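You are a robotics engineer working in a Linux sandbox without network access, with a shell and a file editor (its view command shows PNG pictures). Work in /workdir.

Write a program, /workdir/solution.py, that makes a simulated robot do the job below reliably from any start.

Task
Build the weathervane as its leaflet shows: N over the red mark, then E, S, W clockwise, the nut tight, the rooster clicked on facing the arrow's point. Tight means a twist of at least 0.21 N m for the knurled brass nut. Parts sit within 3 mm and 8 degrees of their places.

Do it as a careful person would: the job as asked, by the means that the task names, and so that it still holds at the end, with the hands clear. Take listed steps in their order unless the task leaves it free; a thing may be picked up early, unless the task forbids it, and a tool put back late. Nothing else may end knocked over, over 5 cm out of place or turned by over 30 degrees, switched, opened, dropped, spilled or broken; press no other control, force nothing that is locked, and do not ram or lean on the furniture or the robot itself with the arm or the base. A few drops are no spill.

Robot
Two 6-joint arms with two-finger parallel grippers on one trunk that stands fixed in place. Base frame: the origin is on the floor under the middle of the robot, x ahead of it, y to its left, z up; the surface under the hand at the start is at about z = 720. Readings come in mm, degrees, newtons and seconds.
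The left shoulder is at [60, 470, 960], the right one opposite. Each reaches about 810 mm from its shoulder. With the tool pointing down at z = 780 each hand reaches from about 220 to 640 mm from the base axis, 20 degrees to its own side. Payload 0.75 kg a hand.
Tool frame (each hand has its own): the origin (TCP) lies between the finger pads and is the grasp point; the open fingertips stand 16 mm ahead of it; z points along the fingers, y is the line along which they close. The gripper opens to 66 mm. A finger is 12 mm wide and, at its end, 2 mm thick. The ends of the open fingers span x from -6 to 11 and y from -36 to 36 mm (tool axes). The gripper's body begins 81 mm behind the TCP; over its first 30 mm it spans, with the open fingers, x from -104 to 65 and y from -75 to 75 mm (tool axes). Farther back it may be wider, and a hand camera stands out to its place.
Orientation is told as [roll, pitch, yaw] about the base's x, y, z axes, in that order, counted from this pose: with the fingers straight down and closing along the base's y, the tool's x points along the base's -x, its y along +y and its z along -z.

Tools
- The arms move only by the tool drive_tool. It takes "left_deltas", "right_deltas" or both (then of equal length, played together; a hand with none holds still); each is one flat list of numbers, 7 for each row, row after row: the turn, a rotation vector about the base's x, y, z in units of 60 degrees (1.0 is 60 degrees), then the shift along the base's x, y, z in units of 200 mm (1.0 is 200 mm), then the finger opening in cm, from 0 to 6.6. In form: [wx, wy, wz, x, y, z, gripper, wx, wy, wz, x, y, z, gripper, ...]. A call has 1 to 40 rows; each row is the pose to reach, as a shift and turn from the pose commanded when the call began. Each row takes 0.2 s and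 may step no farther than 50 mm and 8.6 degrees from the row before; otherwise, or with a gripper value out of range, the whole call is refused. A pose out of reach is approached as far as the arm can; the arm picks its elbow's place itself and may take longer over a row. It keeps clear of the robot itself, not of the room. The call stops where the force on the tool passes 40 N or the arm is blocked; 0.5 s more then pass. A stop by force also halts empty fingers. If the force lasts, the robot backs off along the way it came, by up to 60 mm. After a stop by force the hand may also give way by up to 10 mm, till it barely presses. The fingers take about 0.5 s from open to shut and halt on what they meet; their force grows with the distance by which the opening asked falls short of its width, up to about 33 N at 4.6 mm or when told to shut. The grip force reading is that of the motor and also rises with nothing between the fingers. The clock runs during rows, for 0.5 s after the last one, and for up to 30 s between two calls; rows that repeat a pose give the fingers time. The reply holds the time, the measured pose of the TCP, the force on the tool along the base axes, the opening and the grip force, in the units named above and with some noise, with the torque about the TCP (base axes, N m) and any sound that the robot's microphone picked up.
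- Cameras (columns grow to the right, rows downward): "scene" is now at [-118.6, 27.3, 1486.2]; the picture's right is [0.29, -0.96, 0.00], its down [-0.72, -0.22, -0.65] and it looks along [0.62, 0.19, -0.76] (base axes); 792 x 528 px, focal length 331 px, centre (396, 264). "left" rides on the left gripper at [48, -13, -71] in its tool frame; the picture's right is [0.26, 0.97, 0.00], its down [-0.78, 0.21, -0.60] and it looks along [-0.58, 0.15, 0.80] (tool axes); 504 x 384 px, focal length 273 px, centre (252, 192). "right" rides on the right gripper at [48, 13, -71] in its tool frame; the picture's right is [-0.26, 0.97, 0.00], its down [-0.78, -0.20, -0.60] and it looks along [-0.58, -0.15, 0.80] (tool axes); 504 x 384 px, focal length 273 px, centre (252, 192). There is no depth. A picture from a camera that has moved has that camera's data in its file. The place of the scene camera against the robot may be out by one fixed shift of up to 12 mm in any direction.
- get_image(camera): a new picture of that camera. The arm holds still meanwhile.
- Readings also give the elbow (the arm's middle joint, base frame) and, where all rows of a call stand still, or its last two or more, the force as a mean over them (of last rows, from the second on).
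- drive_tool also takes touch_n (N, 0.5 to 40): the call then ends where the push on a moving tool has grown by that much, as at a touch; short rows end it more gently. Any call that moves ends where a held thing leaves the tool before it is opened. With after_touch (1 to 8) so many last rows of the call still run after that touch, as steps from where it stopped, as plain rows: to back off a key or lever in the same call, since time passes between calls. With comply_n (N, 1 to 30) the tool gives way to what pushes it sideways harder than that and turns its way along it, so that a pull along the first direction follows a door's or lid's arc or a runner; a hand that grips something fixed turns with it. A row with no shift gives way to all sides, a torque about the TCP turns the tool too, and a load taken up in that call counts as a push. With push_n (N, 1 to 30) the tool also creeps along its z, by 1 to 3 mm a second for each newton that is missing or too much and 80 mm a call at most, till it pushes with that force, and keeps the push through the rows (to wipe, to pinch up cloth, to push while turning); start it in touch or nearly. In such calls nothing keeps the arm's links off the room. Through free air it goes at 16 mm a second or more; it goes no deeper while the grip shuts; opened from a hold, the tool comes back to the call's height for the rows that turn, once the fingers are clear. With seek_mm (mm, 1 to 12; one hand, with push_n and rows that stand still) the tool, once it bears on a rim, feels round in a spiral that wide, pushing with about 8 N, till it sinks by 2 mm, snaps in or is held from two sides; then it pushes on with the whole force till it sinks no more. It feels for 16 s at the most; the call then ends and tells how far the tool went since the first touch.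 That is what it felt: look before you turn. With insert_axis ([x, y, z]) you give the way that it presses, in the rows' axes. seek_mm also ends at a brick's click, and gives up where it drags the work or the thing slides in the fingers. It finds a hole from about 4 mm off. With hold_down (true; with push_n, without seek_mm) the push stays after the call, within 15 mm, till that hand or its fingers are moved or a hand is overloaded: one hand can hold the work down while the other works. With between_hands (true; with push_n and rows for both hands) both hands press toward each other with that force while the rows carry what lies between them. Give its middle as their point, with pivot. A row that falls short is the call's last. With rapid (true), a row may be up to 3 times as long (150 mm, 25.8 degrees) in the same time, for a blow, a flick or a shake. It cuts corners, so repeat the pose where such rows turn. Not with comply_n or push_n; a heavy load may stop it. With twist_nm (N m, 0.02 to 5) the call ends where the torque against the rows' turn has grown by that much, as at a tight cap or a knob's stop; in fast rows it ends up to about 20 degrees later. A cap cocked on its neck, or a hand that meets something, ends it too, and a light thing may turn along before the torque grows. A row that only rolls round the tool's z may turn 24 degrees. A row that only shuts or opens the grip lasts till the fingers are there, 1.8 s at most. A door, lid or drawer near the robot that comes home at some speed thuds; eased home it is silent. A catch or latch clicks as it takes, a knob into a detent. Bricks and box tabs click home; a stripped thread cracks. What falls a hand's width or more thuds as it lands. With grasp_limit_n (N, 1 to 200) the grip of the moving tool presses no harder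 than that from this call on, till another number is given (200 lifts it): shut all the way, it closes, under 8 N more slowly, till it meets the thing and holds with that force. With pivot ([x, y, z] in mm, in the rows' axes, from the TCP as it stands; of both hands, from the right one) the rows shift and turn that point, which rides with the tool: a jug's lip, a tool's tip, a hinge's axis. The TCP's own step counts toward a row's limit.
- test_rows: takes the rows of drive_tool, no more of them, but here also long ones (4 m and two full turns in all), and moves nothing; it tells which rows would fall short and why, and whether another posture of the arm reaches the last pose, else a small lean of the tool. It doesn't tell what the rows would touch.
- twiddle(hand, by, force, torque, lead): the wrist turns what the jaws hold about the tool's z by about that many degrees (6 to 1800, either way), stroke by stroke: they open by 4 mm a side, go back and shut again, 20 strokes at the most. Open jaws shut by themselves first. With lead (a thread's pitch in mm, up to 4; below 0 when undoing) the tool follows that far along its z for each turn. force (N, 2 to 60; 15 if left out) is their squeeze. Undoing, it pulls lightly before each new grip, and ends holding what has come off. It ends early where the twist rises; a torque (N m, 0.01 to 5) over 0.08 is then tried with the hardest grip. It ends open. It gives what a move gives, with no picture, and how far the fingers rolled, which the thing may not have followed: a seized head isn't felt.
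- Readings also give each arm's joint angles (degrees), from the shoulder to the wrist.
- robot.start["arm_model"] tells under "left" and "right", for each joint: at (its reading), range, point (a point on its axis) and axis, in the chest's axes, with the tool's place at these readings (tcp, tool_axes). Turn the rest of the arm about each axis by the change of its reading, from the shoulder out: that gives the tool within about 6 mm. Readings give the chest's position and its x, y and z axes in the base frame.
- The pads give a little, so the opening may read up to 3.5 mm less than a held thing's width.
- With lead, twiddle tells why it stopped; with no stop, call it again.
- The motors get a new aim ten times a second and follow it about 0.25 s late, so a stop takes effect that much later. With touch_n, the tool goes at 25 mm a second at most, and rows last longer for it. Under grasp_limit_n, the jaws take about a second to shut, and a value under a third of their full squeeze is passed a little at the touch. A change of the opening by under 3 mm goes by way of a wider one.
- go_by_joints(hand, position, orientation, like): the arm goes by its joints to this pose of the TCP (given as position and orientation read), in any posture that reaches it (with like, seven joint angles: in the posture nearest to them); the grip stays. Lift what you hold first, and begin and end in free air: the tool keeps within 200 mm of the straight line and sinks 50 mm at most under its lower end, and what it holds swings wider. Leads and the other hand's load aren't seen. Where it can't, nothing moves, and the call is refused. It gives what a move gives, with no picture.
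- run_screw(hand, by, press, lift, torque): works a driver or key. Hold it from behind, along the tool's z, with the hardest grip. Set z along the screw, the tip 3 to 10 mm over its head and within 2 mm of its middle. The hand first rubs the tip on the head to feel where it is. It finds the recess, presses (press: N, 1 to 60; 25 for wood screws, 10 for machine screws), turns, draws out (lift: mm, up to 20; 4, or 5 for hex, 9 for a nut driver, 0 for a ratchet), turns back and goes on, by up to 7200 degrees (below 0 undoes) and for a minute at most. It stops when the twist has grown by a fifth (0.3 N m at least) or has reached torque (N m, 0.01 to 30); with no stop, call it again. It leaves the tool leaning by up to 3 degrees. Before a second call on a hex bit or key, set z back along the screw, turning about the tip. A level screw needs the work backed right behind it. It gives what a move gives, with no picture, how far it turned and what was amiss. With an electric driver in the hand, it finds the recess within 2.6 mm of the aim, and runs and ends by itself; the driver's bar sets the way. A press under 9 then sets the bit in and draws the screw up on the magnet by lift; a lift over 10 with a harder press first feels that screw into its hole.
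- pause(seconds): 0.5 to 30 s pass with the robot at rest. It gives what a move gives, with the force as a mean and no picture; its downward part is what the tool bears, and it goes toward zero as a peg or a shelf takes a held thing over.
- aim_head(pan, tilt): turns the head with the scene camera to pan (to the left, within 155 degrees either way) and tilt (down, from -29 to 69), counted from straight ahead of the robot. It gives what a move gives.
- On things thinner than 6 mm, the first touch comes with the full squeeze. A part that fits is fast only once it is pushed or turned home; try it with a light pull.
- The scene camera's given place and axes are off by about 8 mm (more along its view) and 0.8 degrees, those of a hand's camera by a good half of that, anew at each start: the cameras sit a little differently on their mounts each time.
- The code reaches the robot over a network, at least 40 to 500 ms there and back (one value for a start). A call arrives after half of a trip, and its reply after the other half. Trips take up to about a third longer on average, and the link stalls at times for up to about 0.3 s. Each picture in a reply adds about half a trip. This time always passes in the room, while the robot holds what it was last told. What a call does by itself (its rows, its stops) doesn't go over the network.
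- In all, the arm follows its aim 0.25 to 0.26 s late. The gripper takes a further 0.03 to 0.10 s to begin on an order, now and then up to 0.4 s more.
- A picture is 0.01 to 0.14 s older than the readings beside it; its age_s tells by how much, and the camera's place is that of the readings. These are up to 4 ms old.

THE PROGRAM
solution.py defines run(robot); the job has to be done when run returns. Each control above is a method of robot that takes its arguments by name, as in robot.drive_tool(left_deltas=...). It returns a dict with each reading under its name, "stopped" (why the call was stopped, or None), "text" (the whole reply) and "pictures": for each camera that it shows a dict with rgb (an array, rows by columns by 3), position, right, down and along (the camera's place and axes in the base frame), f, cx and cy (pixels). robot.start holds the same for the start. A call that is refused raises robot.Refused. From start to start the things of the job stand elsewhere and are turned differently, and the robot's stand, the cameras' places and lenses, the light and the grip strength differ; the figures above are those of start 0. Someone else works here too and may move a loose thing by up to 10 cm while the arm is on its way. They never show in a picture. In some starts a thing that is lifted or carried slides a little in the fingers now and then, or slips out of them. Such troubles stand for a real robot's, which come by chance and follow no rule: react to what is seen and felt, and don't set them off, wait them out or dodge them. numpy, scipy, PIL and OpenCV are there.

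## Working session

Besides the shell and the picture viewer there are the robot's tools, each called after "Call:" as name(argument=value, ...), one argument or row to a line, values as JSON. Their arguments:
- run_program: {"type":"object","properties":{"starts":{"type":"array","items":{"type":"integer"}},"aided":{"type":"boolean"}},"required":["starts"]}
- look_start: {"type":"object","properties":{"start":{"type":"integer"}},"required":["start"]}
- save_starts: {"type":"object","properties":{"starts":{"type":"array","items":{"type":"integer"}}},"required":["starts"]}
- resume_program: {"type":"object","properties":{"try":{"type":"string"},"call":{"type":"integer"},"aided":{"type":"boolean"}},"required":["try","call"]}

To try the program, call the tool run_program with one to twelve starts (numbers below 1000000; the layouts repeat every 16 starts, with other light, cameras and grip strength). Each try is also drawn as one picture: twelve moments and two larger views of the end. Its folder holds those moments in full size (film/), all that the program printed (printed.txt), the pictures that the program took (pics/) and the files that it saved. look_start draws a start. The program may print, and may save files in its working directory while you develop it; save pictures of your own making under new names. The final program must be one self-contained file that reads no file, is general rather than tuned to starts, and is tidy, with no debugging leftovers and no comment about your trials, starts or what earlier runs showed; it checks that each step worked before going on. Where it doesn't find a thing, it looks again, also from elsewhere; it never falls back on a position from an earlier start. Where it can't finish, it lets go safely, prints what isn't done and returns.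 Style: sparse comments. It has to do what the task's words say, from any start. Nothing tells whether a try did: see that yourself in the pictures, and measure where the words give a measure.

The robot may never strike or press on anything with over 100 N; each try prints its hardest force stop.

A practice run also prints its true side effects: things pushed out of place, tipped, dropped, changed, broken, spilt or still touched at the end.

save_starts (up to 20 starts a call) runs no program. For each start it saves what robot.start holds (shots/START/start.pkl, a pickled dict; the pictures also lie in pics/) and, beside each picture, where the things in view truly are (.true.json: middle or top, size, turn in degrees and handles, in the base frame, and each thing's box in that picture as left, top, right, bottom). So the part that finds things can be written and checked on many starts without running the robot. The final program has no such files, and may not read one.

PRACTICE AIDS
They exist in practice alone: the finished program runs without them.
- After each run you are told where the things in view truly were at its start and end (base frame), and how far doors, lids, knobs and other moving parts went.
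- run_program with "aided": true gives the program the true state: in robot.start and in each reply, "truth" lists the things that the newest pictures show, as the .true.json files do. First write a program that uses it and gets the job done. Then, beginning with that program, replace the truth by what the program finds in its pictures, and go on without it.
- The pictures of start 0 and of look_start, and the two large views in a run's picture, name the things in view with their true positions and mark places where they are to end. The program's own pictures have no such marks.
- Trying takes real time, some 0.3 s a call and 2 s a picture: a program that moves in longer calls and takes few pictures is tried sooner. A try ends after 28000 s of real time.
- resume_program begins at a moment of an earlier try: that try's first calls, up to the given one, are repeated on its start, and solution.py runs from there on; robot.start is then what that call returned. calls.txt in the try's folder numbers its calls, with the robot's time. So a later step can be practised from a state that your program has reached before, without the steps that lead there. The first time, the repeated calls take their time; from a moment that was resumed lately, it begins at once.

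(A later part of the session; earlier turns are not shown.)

Call:
run_program(
  starts=[24,25,27,29,35,37,49,50,36,39,42,46],
  aided=true,
)

```text
start 24: the program ran to its end; ended at 2850 s after 846 calls; force stops 0; side effects: none; picture: runs/024_start24/film.png
truly, at the start (base frame, mm): weathervane base middle [481.0, 12.0, 831.0], turned -89.0 degrees; louvred cupola middle [498.0, 132.0, 755.0], turned -89.0 degrees; copper roof middle [555.0, 237.0, 745.0], turned 166.0 degrees; large copper ball middle [572.0, 135.0, 734.0], turned 172.0 degrees; compass cross middle [357.0, 179.0, 737.0], turned -89.0 degrees; small copper ball middle [495.0, -95.0, 739.0], turned -163.0 degrees; north letter middle [317.0, -122.0, 754.0], turned -89.0 degrees; east letter middle [381.0, -191.0, 754.0], turned -89.0 degrees; south letter middle [319.0, -192.0, 754.0], turned -89.0 degrees; west letter middle [379.0, -121.0, 754.0], turned -89.0 degrees; vane arrow middle [290.0, -130.0, 746.0], turned 89.0 degrees; knurled brass nut middle [356.0, 26.0, 736.0], turned -47.0 degrees; painted rooster middle [455.0, -148.0, 777.0], turned -89.0 degrees; grey parts board middle [411.0, 10.0, 730.0], turned -89.0 degrees; single flag base middle [640.0, 125.0, 741.0], turned -90.0 degrees
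truly, at the end (base frame, mm): weathervane base middle [371.0, 11.0, 831.0], turned -91.0 degrees; louvred cupola middle [371.0, 11.0, 775.0], turned -1.0 degrees; copper roof middle [371.0, 11.0, 818.0], turned -90.0 degrees; large copper ball middle [371.0, 11.0, 849.0], turned 79.0 degrees; compass cross middle [371.0, 11.0, 871.0], turned 179.0 degrees; small copper ball middle [372.0, 11.0, 889.0], turned 129.0 degrees; north letter middle [305.0, 12.0, 892.0], turned 0.0 degrees; east letter middle [374.0, -148.0, 747.0], turned -89.0 degrees; south letter middle [319.0, -192.0, 754.0], turned -89.0 degrees; west letter middle [370.0, -55.0, 892.0], turned -91.0 degrees; vane arrow middle [290.0, -130.0, 746.0], turned 89.0 degrees; knurled brass nut middle [371.0, 11.0, 906.0], turned -89.0 degrees; painted rooster middle [455.0, -148.0, 777.0], turned -89.0 degrees; long-staffed vintage flag cloth middle [624.0, 555.0, 1067.0]
truly, parts that move: table tool drawer slides from 0 (shut) to 300 (open) mm: 0 at the start, 0 to 0 on the way, 0 at the end
Setback: the fingers didn't get the nut
Setback: the fingers didn't get the nut
Setback: the E slipped out of the right hand
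Setback: the E is nowhere to be seen
Setback: the E is nowhere to be seen
Setback: the E is nowhere to be seen
Setback: the E is nowhere to be seen
Gave up: the E is nowhere to be seen
845 calls ["the E isn't in its slot", "the S isn't in its slot", "the arrow isn't on", "the rooster isn't on"]

start 25: the program ran to its end; ended at 1796 s after 772 calls; force stops 0; side effects: none; picture: runs/024_start25/film.png
truly, at the start (base frame, mm): weathervane base middle [540.0, 160.0, 831.0], turned -90.0 degrees; louvred cupola middle [585.0, 283.0, 755.0], turned -179.0 degrees; copper roof middle [555.0, 380.0, 746.0], turned -90.0 degrees; large copper ball middle [331.0, -99.0, 743.0], turned 130.0 degrees; compass cross middle [420.0, 330.0, 737.0], turned -90.0 degrees; small copper ball middle [306.0, 131.0, 730.0], turned -35.0 degrees; north letter middle [373.0, 30.0, 754.0], turned -90.0 degrees; east letter middle [435.0, -40.0, 754.0], turned -90.0 degrees; south letter middle [373.0, -40.0, 754.0], turned -90.0 degrees; west letter middle [435.0, 30.0, 754.0], turned -90.0 degrees; vane arrow middle [575.0, 0.0, 746.0], turned -90.0 degrees; knurled brass nut middle [379.0, 197.0, 736.0], turned -131.0 degrees; painted rooster middle [510.0, 1.0, 777.0], turned -90.0 degrees; grey parts board middle [470.0, 160.0, 730.0], turned -90.0 degrees; table tool drawer middle [492.0, 280.0, 608.0], slid to 0.0 (shut 0.0, open 300.0); single flag base middle [690.0, 275.0, 741.0], turned -90.0 degrees
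truly, at the end (base frame, mm): weathervane base middle [526.0, 196.0, 831.0], turned -47.0 degrees; louvred cupola middle [526.0, 195.0, 775.0], turned -137.0 degrees; copper roof middle [526.0, 195.0, 818.0], turned 43.0 degrees; large copper ball middle [526.0, 195.0, 849.0], turned 84.0 degrees; compass cross middle [526.0, 196.0, 871.0], turned -138.0 degrees; small copper ball middle [526.0, 196.0, 889.0], turned 8.0 degrees; north letter middle [477.0, 151.0, 892.0], turned 42.0 degrees; east letter middle [482.0, 244.0, 892.0], turned -47.0 degrees; south letter middle [575.0, 240.0, 892.0], turned 42.0 degrees; west letter middle [571.0, 147.0, 892.0], turned -48.0 degrees; vane arrow middle [526.0, 196.0, 934.0], turned -48.0 degrees; knurled brass nut middle [526.0, 196.0, 906.0], turned -174.0 degrees; painted rooster middle [526.0, 199.0, 988.0], turned -48.0 degrees
truly, parts that move: table tool drawer slides from 0 (shut) to 300 (open) mm: 0 at the start, 0 to 0 on the way, 0 at the end
Setback: the fingers didn't get the nut
Setback: the W slipped out of the left hand
Setback: the rooster slipped out of the left hand
772 calls []

start 27: the program ran to its end; ended at 1493 s after 663 calls; force stops 0; side effects: none; picture: runs/024_start27/film.png
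truly, at the start (base frame, mm): weathervane base middle [482.0, -5.0, 831.0], turned -90.0 degrees; louvred cupola middle [502.0, 115.0, 755.0], turned -90.0 degrees; copper roof middle [497.0, 215.0, 746.0], turned -90.0 degrees; large copper ball middle [607.0, 257.0, 734.0], turned -156.0 degrees; compass cross middle [362.0, 165.0, 737.0], turned -90.0 degrees; small copper ball middle [578.0, 168.0, 730.0], turned -18.0 degrees; north letter middle [315.0, -135.0, 754.0], turned -90.0 degrees; east letter middle [377.0, -205.0, 754.0], turned -90.0 degrees; south letter middle [315.0, -205.0, 754.0], turned -90.0 degrees; west letter middle [377.0, -135.0, 754.0], turned -90.0 degrees; vane arrow middle [517.0, -165.0, 746.0], turned -90.0 degrees; knurled brass nut middle [393.0, -48.0, 736.0], turned 111.0 degrees; painted rooster middle [452.0, -164.0, 777.0], turned -90.0 degrees; grey parts board middle [412.0, -5.0, 730.0], turned -90.0 degrees
truly, at the end (base frame, mm): weathervane base middle [359.0, 0.0, 831.0], turned -126.0 degrees; louvred cupola middle [359.0, 0.0, 775.0], turned 143.0 degrees; copper roof middle [358.0, 0.0, 818.0], turned -126.0 degrees; large copper ball middle [359.0, 1.0, 849.0], turned 68.0 degrees; compass cross middle [358.0, 1.0, 871.0], turned -126.0 degrees; small copper ball middle [358.0, 1.0, 889.0], turned -45.0 degrees; north letter middle [305.0, 40.0, 892.0], turned -37.0 degrees; east letter middle [397.0, 54.0, 892.0], turned -125.0 degrees; south letter middle [412.0, -38.0, 892.0], turned -36.0 degrees; west letter middle [320.0, -53.0, 892.0], turned -126.0 degrees; vane arrow middle [359.0, 0.0, 934.0], turned -126.0 degrees; knurled brass nut middle [359.0, 0.0, 906.0], turned 19.0 degrees; painted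 rooster middle [363.0, 5.0, 988.0], turned -126.0 degrees; long-staffed vintage flag cloth middle [624.0, 555.0, 1067.0]
truly, parts that move: table tool drawer slides from 0 (shut) to 300 (open) mm: 0 at the start, 0 to 0 on the way, 0 at the end
Setback: the rooster slipped out of the right hand
663 calls []

start 29: the program ran to its end; ended at 1973 s after 807 calls; force stops 0; side effects: none; picture: runs/024_start29/film.png
truly, at the start (base frame, mm): weathervane base middle [481.0, 141.0, 831.0], turned -45.0 degrees; louvred cupola middle [410.0, 240.0, 755.0], turned -45.0 degrees; copper roof middle [368.0, 334.0, 746.0], turned -139.0 degrees; large copper ball middle [425.0, -95.0, 743.0], turned 173.0 degrees; compass cross middle [276.0, 177.0, 737.0], turned -45.0 degrees; small copper ball middle [379.0, 1.0, 739.0], turned -173.0 degrees; north letter middle [455.0, -69.0, 754.0], turned -45.0 degrees; east letter middle [548.0, -74.0, 754.0], turned -45.0 degrees; south letter middle [504.0, -118.0, 754.0], turned -45.0 degrees; west letter middle [499.0, -25.0, 754.0], turned -45.0 degrees; vane arrow middle [619.0, 53.0, 746.0], turned -45.0 degrees; knurled brass nut middle [493.0, 28.0, 736.0], turned -130.0 degrees; painted rooster middle [572.0, 8.0, 777.0], turned -45.0 degrees; grey parts board middle [431.0, 92.0, 730.0], turned -45.0 degrees; single flag base middle [506.0, 329.0, 741.0], turned -45.0 degrees; table tool drawer middle [362.0, 192.0, 608.0], slid to 0.0 (shut 0.0, open 300.0)
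truly, at the end (base frame, mm): weathervane base middle [349.0, 67.0, 831.0], turned -29.0 degrees; louvred cupola middle [349.0, 66.0, 775.0], turned 151.0 degrees; copper roof middle [349.0, 66.0, 818.0], turned 61.0 degrees; large copper ball middle [349.0, 67.0, 849.0], turned 133.0 degrees; compass cross middle [349.0, 66.0, 871.0], turned -29.0 degrees; small copper ball middle [350.0, 67.0, 889.0], turned 171.0 degrees; north letter middle [317.0, 9.0, 892.0], turned 61.0 degrees; east letter middle [292.0, 98.0, 892.0], turned -29.0 degrees; south letter middle [382.0, 124.0, 892.0], turned 60.0 degrees; west letter middle [407.0, 34.0, 892.0], turned -30.0 degrees; vane arrow middle [350.0, 66.0, 934.0], turned -29.0 degrees; knurled brass nut middle [349.0, 67.0, 906.0], turned 174.0 degrees; painted rooster middle [561.0, 4.0, 777.0], turned -42.0 degrees; long-staffed vintage flag cloth middle [190.0, 621.0, 1067.0]
truly, parts that move: table tool drawer slides from 0 (shut) to 300 (open) mm: 0 at the start, 0 to 0 on the way, 0 at the end
Setback: the cross has shifted too far in the fingers
Setback: the arrow slipped out of the left hand
Setback: the rooster slipped out of the left hand
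Setback: no grip brings the rooster to its place
Setback: no grip brings the rooster to its place
Setback: no grip brings the rooster to its place
Setback: no grip brings the rooster to its place
Gave up: no grip brings the rooster to its place
807 calls ["the rooster isn't on"]

start 35: the program ran to its end; ended at 1770 s after 704 calls; force stops 0; side effects: none; picture: runs/024_start35/film.png
truly, at the start (base frame, mm): weathervane base middle [490.0, 61.0, 832.0], turned -88.0 degrees; louvred cupola middle [358.0, 13.0, 755.0], turned 27.0 degrees; copper roof middle [497.0, 278.0, 746.0], turned -88.0 degrees; large copper ball middle [370.0, 85.0, 743.0], turned -88.0 degrees; compass cross middle [366.0, 225.0, 737.0], turned -88.0 degrees; small copper ball middle [534.0, -30.0, 739.0], turned 16.0 degrees; north letter middle [328.0, -76.0, 754.0], turned -88.0 degrees; east letter middle [393.0, -143.0, 754.0], turned -88.0 degrees; south letter middle [330.0, -145.0, 754.0], turned -88.0 degrees; west letter middle [390.0, -73.0, 754.0], turned -88.0 degrees; vane arrow middle [370.0, -257.0, 737.0], turned 4.0 degrees; knurled brass nut middle [463.0, -179.0, 736.0], turned 166.0 degrees; painted rooster middle [466.0, -100.0, 777.0], turned -88.0 degrees; grey parts board middle [422.0, 57.0, 731.0], turned -88.0 degrees; single flag base middle [640.0, 125.0, 741.0], turned -90.0 degrees
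truly, at the end (base frame, mm): weathervane base middle [342.0, 78.0, 831.0], turned -86.0 degrees; louvred cupola middle [342.0, 77.0, 775.0], turned 3.0 degrees; copper roof middle [342.0, 78.0, 818.0], turned 4.0 degrees; large copper ball middle [342.0, 78.0, 849.0], turned -145.0 degrees; compass cross middle [342.0, 78.0, 871.0], turned -177.0 degrees; small copper ball middle [342.0, 78.0, 889.0], turned -66.0 degrees; north letter middle [274.0, 3.0, 743.0], turned 82.0 degrees; east letter middle [339.0, 144.0, 892.0], turned -88.0 degrees; south letter middle [408.0, 81.0, 892.0], turned 2.0 degrees; west letter middle [345.0, 12.0, 892.0], turned -88.0 degrees; vane arrow middle [370.0, -257.0, 737.0], turned 4.0 degrees; knurled brass nut middle [342.0, 78.0, 906.0], turned -90.0 degrees; painted rooster middle [407.0, -93.0, 777.0], turned -87.0 degrees; long-staffed vintage flag cloth middle [624.0, 555.0, 1067.0]
truly, parts that move: table tool drawer slides from 0 (shut) to 300 (open) mm: 0 at the start, 0 to 0 on the way, 0 at the end
Setback: the cupola isn't where it was
Setback: the N slipped out of the left hand
Setback: no grip brings the N to its place
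Setback: no grip brings the N to its place
Setback: no grip brings the N to its place
Setback: no grip brings the N to its place
Setback: no grip brings the N to its place
Gave up: no grip brings the N to its place
704 calls ["the N isn't in its slot", "the arrow isn't on", "the rooster isn't on"]

start 37: the program ran to its end; ended at 2037 s after 726 calls; force stops 0; side effects: none; picture: runs/024_start37/film.png
truly, at the start (base frame, mm): weathervane base middle [486.0, 16.0, 831.0], turned -89.0 degrees; louvred cupola middle [505.0, 137.0, 755.0], turned -89.0 degrees; copper roof middle [589.0, 258.0, 742.0], turned 91.0 degrees; large copper ball middle [494.0, 237.0, 743.0], turned -88.0 degrees; compass cross middle [365.0, 185.0, 737.0], turned -89.0 degrees; small copper ball middle [313.0, -50.0, 739.0], turned 78.0 degrees; north letter middle [321.0, -115.0, 754.0], turned -89.0 degrees; east letter middle [383.0, -185.0, 754.0], turned -89.0 degrees; south letter middle [321.0, -185.0, 754.0], turned -89.0 degrees; west letter middle [383.0, -115.0, 754.0], turned -89.0 degrees; vane arrow middle [523.0, -143.0, 746.0], turned -89.0 degrees; knurled brass nut middle [414.0, -245.0, 736.0], turned 10.0 degrees; painted rooster middle [458.0, -143.0, 777.0], turned -89.0 degrees; grey parts board middle [416.0, 16.0, 730.0], turned -89.0 degrees
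truly, at the end (base frame, mm): weathervane base middle [359.0, 76.0, 831.0], turned -149.0 degrees; louvred cupola middle [358.0, 76.0, 775.0], turned -149.0 degrees; copper roof middle [359.0, 76.0, 818.0], turned 31.0 degrees; large copper ball middle [359.0, 76.0, 849.0], turned 132.0 degrees; compass cross middle [359.0, 76.0, 871.0], turned 121.0 degrees; small copper ball middle [359.0, 76.0, 889.0], turned -54.0 degrees; north letter middle [326.0, 133.0, 892.0], turned -59.0 degrees; east letter middle [416.0, 110.0, 892.0], turned -149.0 degrees; south letter middle [296.0, -154.0, 754.0], turned -90.0 degrees; west letter middle [302.0, 42.0, 892.0], turned -149.0 degrees; vane arrow middle [523.0, -144.0, 746.0], turned -89.0 degrees; knurled brass nut middle [359.0, 76.0, 906.0], turned -157.0 degrees; painted rooster middle [458.0, -143.0, 777.0], turned -89.0 degrees; long-staffed vintage flag cloth middle [624.0, 555.0, 1067.0]
truly, parts that move: table tool drawer slides from 0 (shut) to 300 (open) mm: 0 at the start, 0 to 0 on the way, 0 at the end
Setback: the S slipped out of the right hand
Setback: the S is nowhere to be seen
Setback: no grip brings the S to its place
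Setback: no grip brings the S to its place
Setback: no grip brings the S to its place
Setback: no grip brings the S to its place
Setback: no grip brings the S to its place
Gave up: no grip brings the S to its place
726 calls ["the S isn't in its slot", "the arrow isn't on", "the rooster isn't on"]

start 49: the program ran to its end; ended at 1629 s after 669 calls; force stops 0; side effects: none; picture: runs/024_start49/film.png
truly, at the start (base frame, mm): weathervane base middle [488.0, 11.0, 831.0], turned -90.0 degrees; louvred cupola middle [544.0, 114.0, 755.0], turned 11.0 degrees; copper roof middle [502.0, 231.0, 746.0], turned -90.0 degrees; large copper ball middle [283.0, -11.0, 743.0], turned -15.0 degrees; compass cross middle [367.0, 180.0, 737.0], turned -90.0 degrees; small copper ball middle [369.0, -72.0, 739.0], turned 105.0 degrees; north letter middle [321.0, -120.0, 754.0], turned -90.0 degrees; east letter middle [383.0, -190.0, 754.0], turned -90.0 degrees; south letter middle [321.0, -190.0, 754.0], turned -90.0 degrees; west letter middle [383.0, -120.0, 754.0], turned -90.0 degrees; vane arrow middle [523.0, -149.0, 746.0], turned -90.0 degrees; knurled brass nut middle [410.0, -249.0, 736.0], turned -166.0 degrees; painted rooster middle [458.0, -149.0, 777.0], turned -90.0 degrees; grey parts board middle [418.0, 11.0, 730.0], turned -90.0 degrees
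truly, at the end (base frame, mm): weathervane base middle [359.0, 56.0, 831.0], turned -150.0 degrees; louvred cupola middle [359.0, 56.0, 775.0], turned -60.0 degrees; copper roof middle [359.0, 55.0, 818.0], turned 31.0 degrees; large copper ball middle [358.0, 56.0, 849.0], turned -85.0 degrees; compass cross middle [358.0, 56.0, 871.0], turned 30.0 degrees; small copper ball middle [358.0, 56.0, 889.0], turned 34.0 degrees; north letter middle [325.0, 113.0, 892.0], turned -60.0 degrees; east letter middle [415.0, 90.0, 892.0], turned -149.0 degrees; south letter middle [391.0, 0.0, 892.0], turned -60.0 degrees; west letter middle [301.0, 23.0, 892.0], turned 30.0 degrees; vane arrow middle [359.0, 56.0, 934.0], turned -149.0 degrees; knurled brass nut middle [359.0, 56.0, 906.0], turned 61.0 degrees; painted rooster middle [362.0, 57.0, 988.0], turned -149.0 degrees; long-staffed vintage flag cloth middle [624.0, 555.0, 1067.0]
truly, parts that move: table tool drawer slides from 0 (shut) to 300 (open) mm: 0 at the start, 0 to 0 on the way, 0 at the end
Setback: the W slipped out of the right hand
669 calls []

start 50: the program ran to its end; ended at 2421 s after 745 calls; force stops 0; side effects: none; picture: runs/024_start50/film.png
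truly, at the start (base frame, mm): weathervane base middle [451.0, 165.0, 831.0], turned -45.0 degrees; louvred cupola middle [350.0, 449.0, 746.0], turned 9.0 degrees; copper roof middle [306.0, 331.0, 746.0], turned -45.0 degrees; large copper ball middle [515.0, -132.0, 743.0], turned -7.0 degrees; compass cross middle [246.0, 200.0, 737.0], turned -45.0 degrees; small copper ball middle [541.0, 326.0, 730.0], turned 36.0 degrees; north letter middle [425.0, -45.0, 754.0], turned -45.0 degrees; east letter middle [518.0, -50.0, 754.0], turned -45.0 degrees; south letter middle [474.0, -94.0, 754.0], turned -45.0 degrees; west letter middle [468.0, -1.0, 754.0], turned -45.0 degrees; vane arrow middle [589.0, 77.0, 746.0], turned -45.0 degrees; knurled brass nut middle [353.0, -10.0, 736.0], turned 50.0 degrees; painted rooster middle [542.0, 32.0, 777.0], turned -45.0 degrees; grey parts board middle [401.0, 116.0, 730.0], turned -45.0 degrees; single flag base middle [470.0, 364.0, 741.0], turned -45.0 degrees; small navy stick flag middle [464.0, 486.0, 723.0], turned -47.0 degrees
truly, at the end (base frame, mm): weathervane base middle [386.0, 129.0, 831.0], turned -15.0 degrees; louvred cupola middle [386.0, 129.0, 775.0], turned 163.0 degrees; copper roof middle [386.0, 129.0, 818.0], turned -17.0 degrees; large copper ball middle [386.0, 130.0, 849.0], turned -54.0 degrees; compass cross middle [386.0, 129.0, 871.0], turned 74.0 degrees; small copper ball middle [386.0, 129.0, 889.0], turned 151.0 degrees; north letter middle [368.0, 65.0, 892.0], turned 74.0 degrees; east letter middle [323.0, 147.0, 892.0], turned -16.0 degrees; south letter middle [474.0, -54.0, 754.0], turned -45.0 degrees; west letter middle [449.0, 110.0, 892.0], turned -16.0 degrees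; vane arrow middle [588.0, 77.0, 746.0], turned -45.0 degrees; knurled brass nut middle [386.0, 129.0, 906.0], turned -86.0 degrees; painted rooster middle [369.0, 294.0, 777.0], turned -150.0 degrees; long-staffed vintage flag cloth middle [155.0, 656.0, 1067.0]; single flag base middle [470.0, 364.0, 741.0], turned -45.0 degrees
truly, parts that move: table tool drawer slides from 0 (shut) to 300 (open) mm: 0 at the start, 0 to 0 on the way, 0 at the end
Setback: the S slipped out of the left hand
Setback: the S is nowhere to be seen
Setback: the S is nowhere to be seen
Setback: the S is nowhere to be seen
Setback: the S is nowhere to be seen
Gave up: the S is nowhere to be seen
745 calls ["the S isn't in its slot", "the arrow isn't on", "the rooster isn't on"]

start 36: the program ran to its end; ended at 1758 s after 663 calls; force stops 0; side effects: none; picture: runs/024_start36/film.png
truly, at the start (base frame, mm): weathervane base middle [478.0, 106.0, 831.0], turned -15.0 degrees; louvred cupola middle [306.0, 117.0, 755.0], turned -180.0 degrees; copper roof middle [536.0, 311.0, 746.0], turned 47.0 degrees; large copper ball middle [363.0, 44.0, 743.0], turned 134.0 degrees; compass cross middle [370.0, 280.0, 737.0], turned -90.0 degrees; small copper ball middle [259.0, -15.0, 730.0], turned 162.0 degrees; north letter middle [323.0, -20.0, 754.0], turned -90.0 degrees; east letter middle [385.0, -90.0, 754.0], turned -90.0 degrees; south letter middle [323.0, -90.0, 754.0], turned -90.0 degrees; west letter middle [385.0, -20.0, 754.0], turned -90.0 degrees; vane arrow middle [422.0, -76.0, 746.0], turned -93.0 degrees; knurled brass nut middle [265.0, 40.0, 727.0], turned -129.0 degrees; painted rooster middle [460.0, -49.0, 777.0], turned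 -90.0 degrees; grey parts board middle [420.0, 110.0, 730.0], turned -90.0 degrees; single flag base middle [640.0, 225.0, 741.0], turned -90.0 degrees
truly, at the end (base frame, mm): weathervane base middle [455.0, 167.0, 831.0], turned -31.0 degrees; louvred cupola middle [456.0, 166.0, 775.0], turned -31.0 degrees; copper roof middle [455.0, 167.0, 818.0], turned 58.0 degrees; large copper ball middle [455.0, 168.0, 849.0], turned 104.0 degrees; compass cross middle [455.0, 167.0, 871.0], turned 148.0 degrees; small copper ball middle [455.0, 167.0, 889.0], turned -27.0 degrees; north letter middle [420.0, 110.0, 892.0], turned 58.0 degrees; east letter middle [399.0, 202.0, 892.0], turned -31.0 degrees; south letter middle [489.0, 224.0, 892.0], turned 58.0 degrees; west letter middle [511.0, 132.0, 892.0], turned -31.0 degrees; vane arrow middle [456.0, 167.0, 934.0], turned -32.0 degrees; knurled brass nut middle [455.0, 167.0, 906.0], turned -168.0 degrees; painted rooster middle [455.0, 168.0, 989.0], turned -31.0 degrees; long-staffed vintage flag cloth middle [624.0, 655.0, 1067.0]
truly, parts that move: table tool drawer slides from 0 (shut) to 300 (open) mm: 0 at the start, 0 to 0 on the way, 0 at the end
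Setback: the arrow slipped out of the left hand
Setback: the rooster slipped out of the left hand
663 calls []

start 39: the program ran to its end; ended at 3011 s after 1042 calls; force stops 0; side effects: none; picture: runs/024_start39/film.png
truly, at the start (base frame, mm): weathervane base middle [490.0, 10.0, 831.0], turned -90.0 degrees; louvred cupola middle [507.0, 219.0, 755.0], turned 83.0 degrees; copper roof middle [604.0, 239.0, 743.0], turned 30.0 degrees; large copper ball middle [537.0, 107.0, 743.0], turned 159.0 degrees; compass cross middle [370.0, 180.0, 737.0], turned -90.0 degrees; small copper ball middle [266.0, -248.0, 730.0], turned 42.0 degrees; north letter middle [323.0, -120.0, 754.0], turned -90.0 degrees; east letter middle [385.0, -190.0, 754.0], turned -90.0 degrees; south letter middle [323.0, -190.0, 754.0], turned -90.0 degrees; west letter middle [385.0, -120.0, 754.0], turned -90.0 degrees; vane arrow middle [531.0, -177.0, 746.0], turned 94.0 degrees; knurled brass nut middle [452.0, -283.0, 727.0], turned -173.0 degrees; painted rooster middle [460.0, -149.0, 777.0], turned -90.0 degrees; grey parts board middle [420.0, 10.0, 730.0], turned -90.0 degrees; single flag base middle [640.0, 125.0, 741.0], turned -90.0 degrees
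truly, at the end (base frame, mm): weathervane base middle [347.0, -11.0, 831.0], turned -109.0 degrees; louvred cupola middle [347.0, -11.0, 775.0], turned -20.0 degrees; copper roof middle [347.0, -11.0, 818.0], turned -111.0 degrees; large copper ball middle [347.0, -11.0, 849.0], turned 45.0 degrees; compass cross middle [347.0, -11.0, 871.0], turned 169.0 degrees; small copper ball middle [347.0, -11.0, 889.0], turned -20.0 degrees; north letter middle [326.0, -126.0, 754.0], turned -90.0 degrees; east letter middle [389.0, -196.0, 754.0], turned -90.0 degrees; south letter middle [327.0, -196.0, 754.0], turned -90.0 degrees; west letter middle [255.0, -229.0, 735.0], turned -119.0 degrees; vane arrow middle [535.0, -182.0, 746.0], turned 95.0 degrees; knurled brass nut middle [347.0, -11.0, 906.0], turned -163.0 degrees; painted rooster middle [464.0, -155.0, 777.0], turned -90.0 degrees; long-staffed vintage flag cloth middle [624.0, 555.0, 1067.0]
truly, parts that move: table tool drawer slides from 0 (shut) to 300 (open) mm: 0 at the start, 0 to 0 on the way, 0 at the end
Setback: the nut slipped out of the right hand
Setback: the nut isn't tight
Setback: the nut isn't tight
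Setback: the W doesn't sit right
Setback: the W is nowhere to be seen
CAP
1042 calls ["the nut isn't known to be tight", "the N isn't in its slot", "the E isn't in its slot", "the S isn't in its slot", "the W isn't in its slot", "the arrow isn't on", "the rooster isn't on"]

start 42: the program ran to its end; ended at 1183 s after 359 calls; force stops 0; side effects: none; picture: runs/024_start42/film.png
truly, at the start (base frame, mm): weathervane base middle [449.0, 124.0, 831.0], turned 42.0 degrees; louvred cupola middle [410.0, 241.0, 755.0], turned -45.0 degrees; copper roof middle [384.0, 360.0, 745.0], turned 120.0 degrees; large copper ball middle [420.0, -122.0, 734.0], turned -55.0 degrees; compass cross middle [276.0, 177.0, 737.0], turned -45.0 degrees; small copper ball middle [574.0, 96.0, 739.0], turned 115.0 degrees; north letter middle [455.0, -68.0, 754.0], turned -45.0 degrees; east letter middle [548.0, -74.0, 754.0], turned -45.0 degrees; south letter middle [504.0, -118.0, 754.0], turned -45.0 degrees; west letter middle [499.0, -25.0, 754.0], turned -45.0 degrees; vane arrow middle [510.0, -83.0, 746.0], turned 133.0 degrees; knurled brass nut middle [363.0, -23.0, 736.0], turned 134.0 degrees; painted rooster middle [572.0, 8.0, 777.0], turned -45.0 degrees; grey parts board middle [431.0, 92.0, 730.0], turned -45.0 degrees; single flag base middle [505.0, 329.0, 741.0], turned -45.0 degrees; small navy stick flag middle [499.0, 451.0, 723.0], turned -47.0 degrees
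truly, at the end (base frame, mm): weathervane base middle [349.0, 91.0, 831.0], turned -2.0 degrees; louvred cupola middle [349.0, 90.0, 775.0], turned 87.0 degrees; copper roof middle [349.0, 91.0, 818.0], turned 5.0 degrees; large copper ball middle [752.0, 521.0, 736.0], turned -90.0 degrees; compass cross middle [349.0, 91.0, 843.0], turned -2.0 degrees; small copper ball middle [574.0, 96.0, 739.0], turned 115.0 degrees; north letter middle [455.0, -69.0, 754.0], turned -45.0 degrees; east letter middle [548.0, -74.0, 754.0], turned -45.0 degrees; south letter middle [504.0, -118.0, 754.0], turned -45.0 degrees; west letter middle [499.0, -25.0, 754.0], turned -45.0 degrees; vane arrow middle [510.0, -83.0, 746.0], turned 133.0 degrees; knurled brass nut middle [363.0, -24.0, 736.0], turned 134.0 degrees; painted rooster middle [572.0, 7.0, 777.0], turned -45.0 degrees; long-staffed vintage flag cloth middle [190.0, 621.0, 1067.0]; long-staffed vintage flag middle [170.0, 753.0, 1012.0], turned -81.0 degrees; single flag base middle [505.0, 330.0, 741.0], turned -44.0 degrees
truly, parts that move: table tool drawer slides from 0 (shut) to 300 (open) mm: 0 at the start, 0 to 0 on the way, 0 at the end
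Setback: the cross doesn't sit right
Setback: no grip brings the cross to its place
Setback: no grip brings the cross to its place
Setback: no grip brings the cross to its place
Setback: no grip brings the cross to its place
Gave up: no grip brings the cross to its place
359 calls ["the cross isn't on", "the small ball isn't on", "the nut isn't on", "the nut isn't known to be tight", "the N isn't in its slot", "the E isn't in its slot", "the S isn't in its slot", "the W isn't in its slot", "the arrow isn't on", "the rooster isn't on"]

start 46: the program ran to its end; ended at 1922 s after 724 calls; force stops 1, the hardest at 40 N; side effects: none; picture: runs/024_start46/film.png
truly, at the start (base frame, mm): weathervane base middle [436.0, 84.0, 831.0], turned -131.0 degrees; louvred cupola middle [410.0, 240.0, 755.0], turned -45.0 degrees; copper roof middle [402.0, 405.0, 740.0], turned -118.0 degrees; large copper ball middle [463.0, -135.0, 743.0], turned 8.0 degrees; compass cross middle [276.0, 177.0, 737.0], turned -45.0 degrees; small copper ball middle [607.0, -132.0, 732.0], turned 151.0 degrees; north letter middle [455.0, -69.0, 754.0], turned -45.0 degrees; east letter middle [548.0, -74.0, 754.0], turned -45.0 degrees; south letter middle [504.0, -118.0, 754.0], turned -45.0 degrees; west letter middle [499.0, -25.0, 754.0], turned -45.0 degrees; vane arrow middle [619.0, 53.0, 746.0], turned -45.0 degrees; knurled brass nut middle [399.0, -45.0, 736.0], turned 173.0 degrees; painted rooster middle [572.0, 8.0, 777.0], turned -45.0 degrees; grey parts board middle [431.0, 92.0, 730.0], turned -45.0 degrees; single flag base middle [506.0, 329.0, 741.0], turned -45.0 degrees; table tool drawer middle [362.0, 192.0, 608.0], slid to 0.0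 (shut 0.0, open 300.0)
truly, at the end (base frame, mm): weathervane base middle [320.0, 125.0, 831.0], turned -163.0 degrees; louvred cupola middle [319.0, 125.0, 775.0], turned -74.0 degrees; copper roof middle [320.0, 124.0, 818.0], turned -163.0 degrees; large copper ball middle [319.0, 125.0, 849.0], turned -26.0 degrees; compass cross middle [319.0, 124.0, 871.0], turned 107.0 degrees; small copper ball middle [319.0, 124.0, 889.0], turned -172.0 degrees; north letter middle [300.0, 187.0, 892.0], turned -73.0 degrees; east letter middle [383.0, 143.0, 892.0], turned -163.0 degrees; south letter middle [339.0, 61.0, 892.0], turned -73.0 degrees; west letter middle [256.0, 105.0, 892.0], turned -163.0 degrees; vane arrow middle [319.0, 125.0, 934.0], turned -163.0 degrees; knurled brass nut middle [320.0, 125.0, 906.0], turned 39.0 degrees; painted rooster middle [321.0, 126.0, 989.0], turned -163.0 degrees; long-staffed vintage flag cloth middle [190.0, 621.0, 1067.0]
truly, parts that move: table tool drawer slides from 0 (shut) to 300 (open) mm: 0 at the start, 0 to 0 on the way, 0 at the end
Setback: the cupola isn't where it was
724 calls []
```

```bash
cd /workdir/runs; for d in 024*; do echo "== $d $(head -1 $d/trace.txt | cut -c11-)"; grep -n "BUG" $d/trace.txt | head -3; grep "DROP\|RAISE" $d/trace.txt | cut -c1-90 | head -7; done
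```

```text
== 024_start24 will drop {'letter', 'arrow', 'E'}
[343 854s 1989r] RAISE the fingers didn't get the nut 
[394 1022s 2176r] RAISE the fingers didn't get the nut 
[505 1358s 2562r] RAISE go_by_joints was refused: it found no way there; nothing moved 
[600 1550s 2795r] DROP E (373.3 -154.5 780.1 y-88.6 l1.7)
[602 1553s 2799r] RAISE the E slipped out of the right hand 
[667 1858s 3365r] RAISE the E is nowhere to be seen 
[725 2181s 3802r] RAISE the E is nowhere to be seen 
== 024_start25 will drop {'W', 'letter', 'rooster'}
[331 763s 1853r] RAISE the fingers didn't get the nut 
[542 1243s 2450r] DROP W (427.4 35.8 769.5 y-89.4 l0.1)
[544 1246s 2453r] RAISE the W slipped out of the left hand 
[703 1618s 2898r] DROP rooster (513.6 -3.3 758.8 y-89.8 l0.4)
[705 1621s 2901r] RAISE the rooster slipped out of the left hand 
== 024_start27 will drop {'rooster'}
[598 1314s 2719r] DROP rooster (437.9 -133.4 787.6 y-89.6 l0.4)
[600 1317s 2722r] RAISE the rooster slipped out of the right hand 
== 024_start29 will drop {'rooster', 'arrow'}
[240 571s 1827r] RAISE the cross has shifted too far in the fingers 
[627 1405s 2922r] DROP arrow (618.6 59.5 796.7 y-45.1 l2.7)
[629 1408s 2926r] RAISE the arrow slipped out of the left hand 
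[696 1603s 3210r] DROP rooster (577.4 0.3 761.2 y-45.6 l1.0)
[698 1606s 3213r] RAISE the rooster slipped out of the left hand 
[734 1722s 3340r] RAISE no grip brings the rooster to its place 
[758 1803s 3428r] RAISE no grip brings the rooster to its place 
== 024_start35 will drop {'N', 'letter'}
[109 315s 1176r] RAISE the cupola isn't where it was L.cup:23 L.roo:14
[472 1104s 2294r] DROP N (274.1 -55.1 776.6 y-88.9 l1.4)
[474 1107s 2296r] RAISE the N slipped out of the left hand 
[602 1414s 2706r] RAISE no grip brings the N to its place 
[628 1500s 2814r] RAISE no grip brings the N to its place 
[653 1583s 2918r] RAISE no grip brings the N to its place 
[678 1668s 3043r] RAISE no grip brings the N to its place 
== 024_start36 will drop {'arrow', 'rooster'}
[525 1348s 2645r] DROP arrow (427.4 -73.9 753.4 y-92.5 l3.2)
[527 1352s 2648r] RAISE the arrow slipped out of the left hand 
[597 1548s 2889r] DROP rooster (482.0 -34.2 774.4 y-90.4 l0.2)
[599 1551s 2891r] RAISE the rooster slipped out of the left hand 
== 024_start37 will drop {'arrow', 'S', 'letter'}
[491 1061s 2314r] DROP S (294.7 -153.4 775.1 y-89.2 l1.6)
[493 1065s 2317r] RAISE the S slipped out of the right hand 
[551 1371s 2808r] RAISE the S is nowhere to be seen 
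[620 1609s 3108r] RAISE no grip brings the S to its place 
[647 1714s 3211r] RAISE no grip brings the S to its place 
[673 1818s 3305r] RAISE no grip brings the S to its place 
[699 1920s 3398r] RAISE no grip brings the S to its place 
== 024_start39 will drop {'letter', 'W', 'rooster'}
[252 654s 1651r] RAISE the nut slipped out of the right hand 
[591 1580s 2761r] RAISE the nut isn't tight 
[889 2414s 3795r] RAISE the nut isn't tight 
[963 2620s 4005r] RAISE the W doesn't sit right 
[1015 2876s 4332r] RAISE the W is nowhere to be seen 
== 024_start42 will drop {'arrow'}
[236 584s 1842r] RAISE the cross doesn't sit right 
[280 789s 2106r] RAISE no grip brings the cross to its place 
[306 903s 2236r] RAISE no grip brings the cross to its place 
[332 1024s 2397r] RAISE no grip brings the cross to its place 
[358 1147s 2558r] RAISE no grip brings the cross to its place 
== 024_start46 will drop set()
[67 266s 1496r] RAISE the cupola isn't where it was L.cup:1 L.cro:-
== 024_start49 will drop {'letter', 'W'}
[429 1045s 2368r] DROP W (373.4 -115.3 775.7 y-89.9 l0.4)
[431 1049s 2371r] RAISE the W slipped out of the right hand 
== 024_start50 will drop {'letter', 'S'}
[529 1247s 2628r] DROP S (472.6 -54.0 770.8 y-45.4 l0.8)
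[531 1250s 2630r] RAISE the S slipped out of the left hand 
[588 1529s 3203r] RAISE the S is nowhere to be seen 
[637 1805s 3580r] RAISE the S is nowhere to be seen 
[692 2110s 3976r] RAISE the S is nowhere to be seen 
[744 2387s 4300r] RAISE the S is nowhere to be seen 
```

```bash
cd /workdir/runs; sed -n '/step 4/,/RAISE the cross/p' 024_start42/trace.txt | cut -c1-210
```

```text
[167 436s 1612r] == step 4 cpu 239
[176 465s 1641r] took large ball R25 w36 x0(2.2) open 34.2 R.lar:78 R.nut:- R.N:63 R.E:- R.S:- R.W:- R.arr:- err [-0.6  0.1  0.7]
[178 467s 1645r]  lifted R.lar:75 in hand [-0.1 -1.2  0.4 -0.3  0.6 -0.4] 34.2
[180 472s 1654r]   see (0.8 -1.5 231.5 y-30.2 l0.5) R.van:- R.bas:70 R.lar:83 R.rod:70 (0.3 -1.8 231.5 y-30.6 l1.0) T(1 -1 230 y-80 l1)
[183 480s 1667r]   see (0.2 -1.1 230.1 y-30.5 l0.9) L.van:75 R.van:- L.bas:75 L.lar:83 L.rod:71 R.bas:70 R.lar:84 R.rod:70 (0.2 -1.0 229.9 y-30.5 l0.8) T(0 -1 228 y-79 l1)
[187 484s 1675r]   see (0.1 -0.7 210.7 y-30.1 l0.3) L.van:74 R.van:- L.bas:74 L.lar:81 L.rod:71 R.bas:70 R.lar:82 R.rod:70 (0.3 -0.8 210.2 y-30.4 l0.4) T(0 0 209 y-79 l2)
[196 504s 1701r]  thread True [ 0.1  0.7  1.3  0.6  0.1 -0. ] [1.8, 4.5, 10.6] T(0 0 106 y-79 l1)
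[201 508s 1713r]   see (-0.0 -0.3 106.0 y-30.0 l0.0) L.van:- R.van:69 L.bas:74 L.lar:75 L.rod:65 R.bas:59 R.lar:71 R.rod:60 (0.0 0.1 106.7 y-29.2 l0.3) T(0 0 106 y-79 l0)
[201 508s 1713r] mounted large ball [0.  0.  0.3] T(0 0 106 y-79 l0)
[201 508s 1713r] == step 5 cpu 248
[209 532s 1737r] took cross L25 w24 x9(0.8) open 23.5 L.cro:77 err [ 0.1 -0.3  0.8]
[211 534s 1743r]  lifted L.cro:65 in hand [ 0.3 -0.   1.2 -0.1 -0.5  0. ] 23.5
[212 538s 1750r] MOVED large ball true [454.0, 163.0, 754.0] yaw -67.0 tilt 68 z [726.0, 781.0] from [348.0, 91.0, 849.0]
[212 538s 1750r] !! drive_tool ['heard: thud']
[213 538s 1752r] MOVED large ball true [586.0, 326.0, 746.0] yaw -47.0 tilt 128 z [718.0, 774.0] from [454.0, 163.0, 754.0]
[213 538s 1753r]   see (-1.5 0.4 223.1 y89.8 l0.4) L.van:- L.bas:63 L.cro:20 L.rod:63 (-2.1 0.2 223.2 y89.8 l0.4) T(-2 -0 220 y-4 l20)
[214 546s 1766r] MOVED large ball true [752.0, 521.0, 736.0] yaw -90.0 tilt 90 z [713.0, 760.0] from [586.0, 326.0, 746.0]
[216 546s 1770r]   see (-1.2 -0.0 226.2 y89.8 l0.0) R.van:54 L.van:- R.bas:68 R.cro:73 R.rod:71 L.bas:63 L.cro:69 L.rod:63 (-1.4 2.4 224.3 y86.3 l19.7) T(-1 -0 223 y-4 l20)
[219 550s 1779r]   see (-0.5 0.2 213.5 y90.0 l0.3) R.van:54 L.van:- R.bas:70 R.cro:75 R.rod:74 L.bas:60 L.cro:69 L.rod:60 (-0.4 0.5 213.3 y90.1 l0.4) T(0 0 212 y0 l0)
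[229 575s 1819r] !! drive_tool ['the left tool went since the first touch: [-0.1, 0.0, -59.2]', 'stopped in row 2 (left hand): it sank and bears again, or is held from two sides; the commanded pose is now th']
[230 576s 1821r]   pressed (4,) {'seek_mm': 3} moved [ -0.3   0.6 -59.3]
[231 580s 1831r]  thread True [ 0.4  0.4 -6.5  0.2 -0.5 -0. ] [4.2, -1.7, -11.1] T(-1 -0 124 y0 l1)
[233 582s 1837r] MOVED cross true [349.0, 91.0, 843.0] yaw -2.0 tilt 0 z [835.0, 851.0] from [348.0, 91.0, 864.0]
[236 584s 1842r]   see (-0.0 -0.0 134.0 y90.0 l0.0) R.van:53 L.van:- R.bas:68 R.cro:30 R.rod:67 L.bas:60 L.cro:77 L.rod:61 (0.0 -0.8 107.0 y90.5 l0.0) T(0 0 106 y0 l0)
[236 584s 1842r] RAISE the cross doesn't sit right 
```

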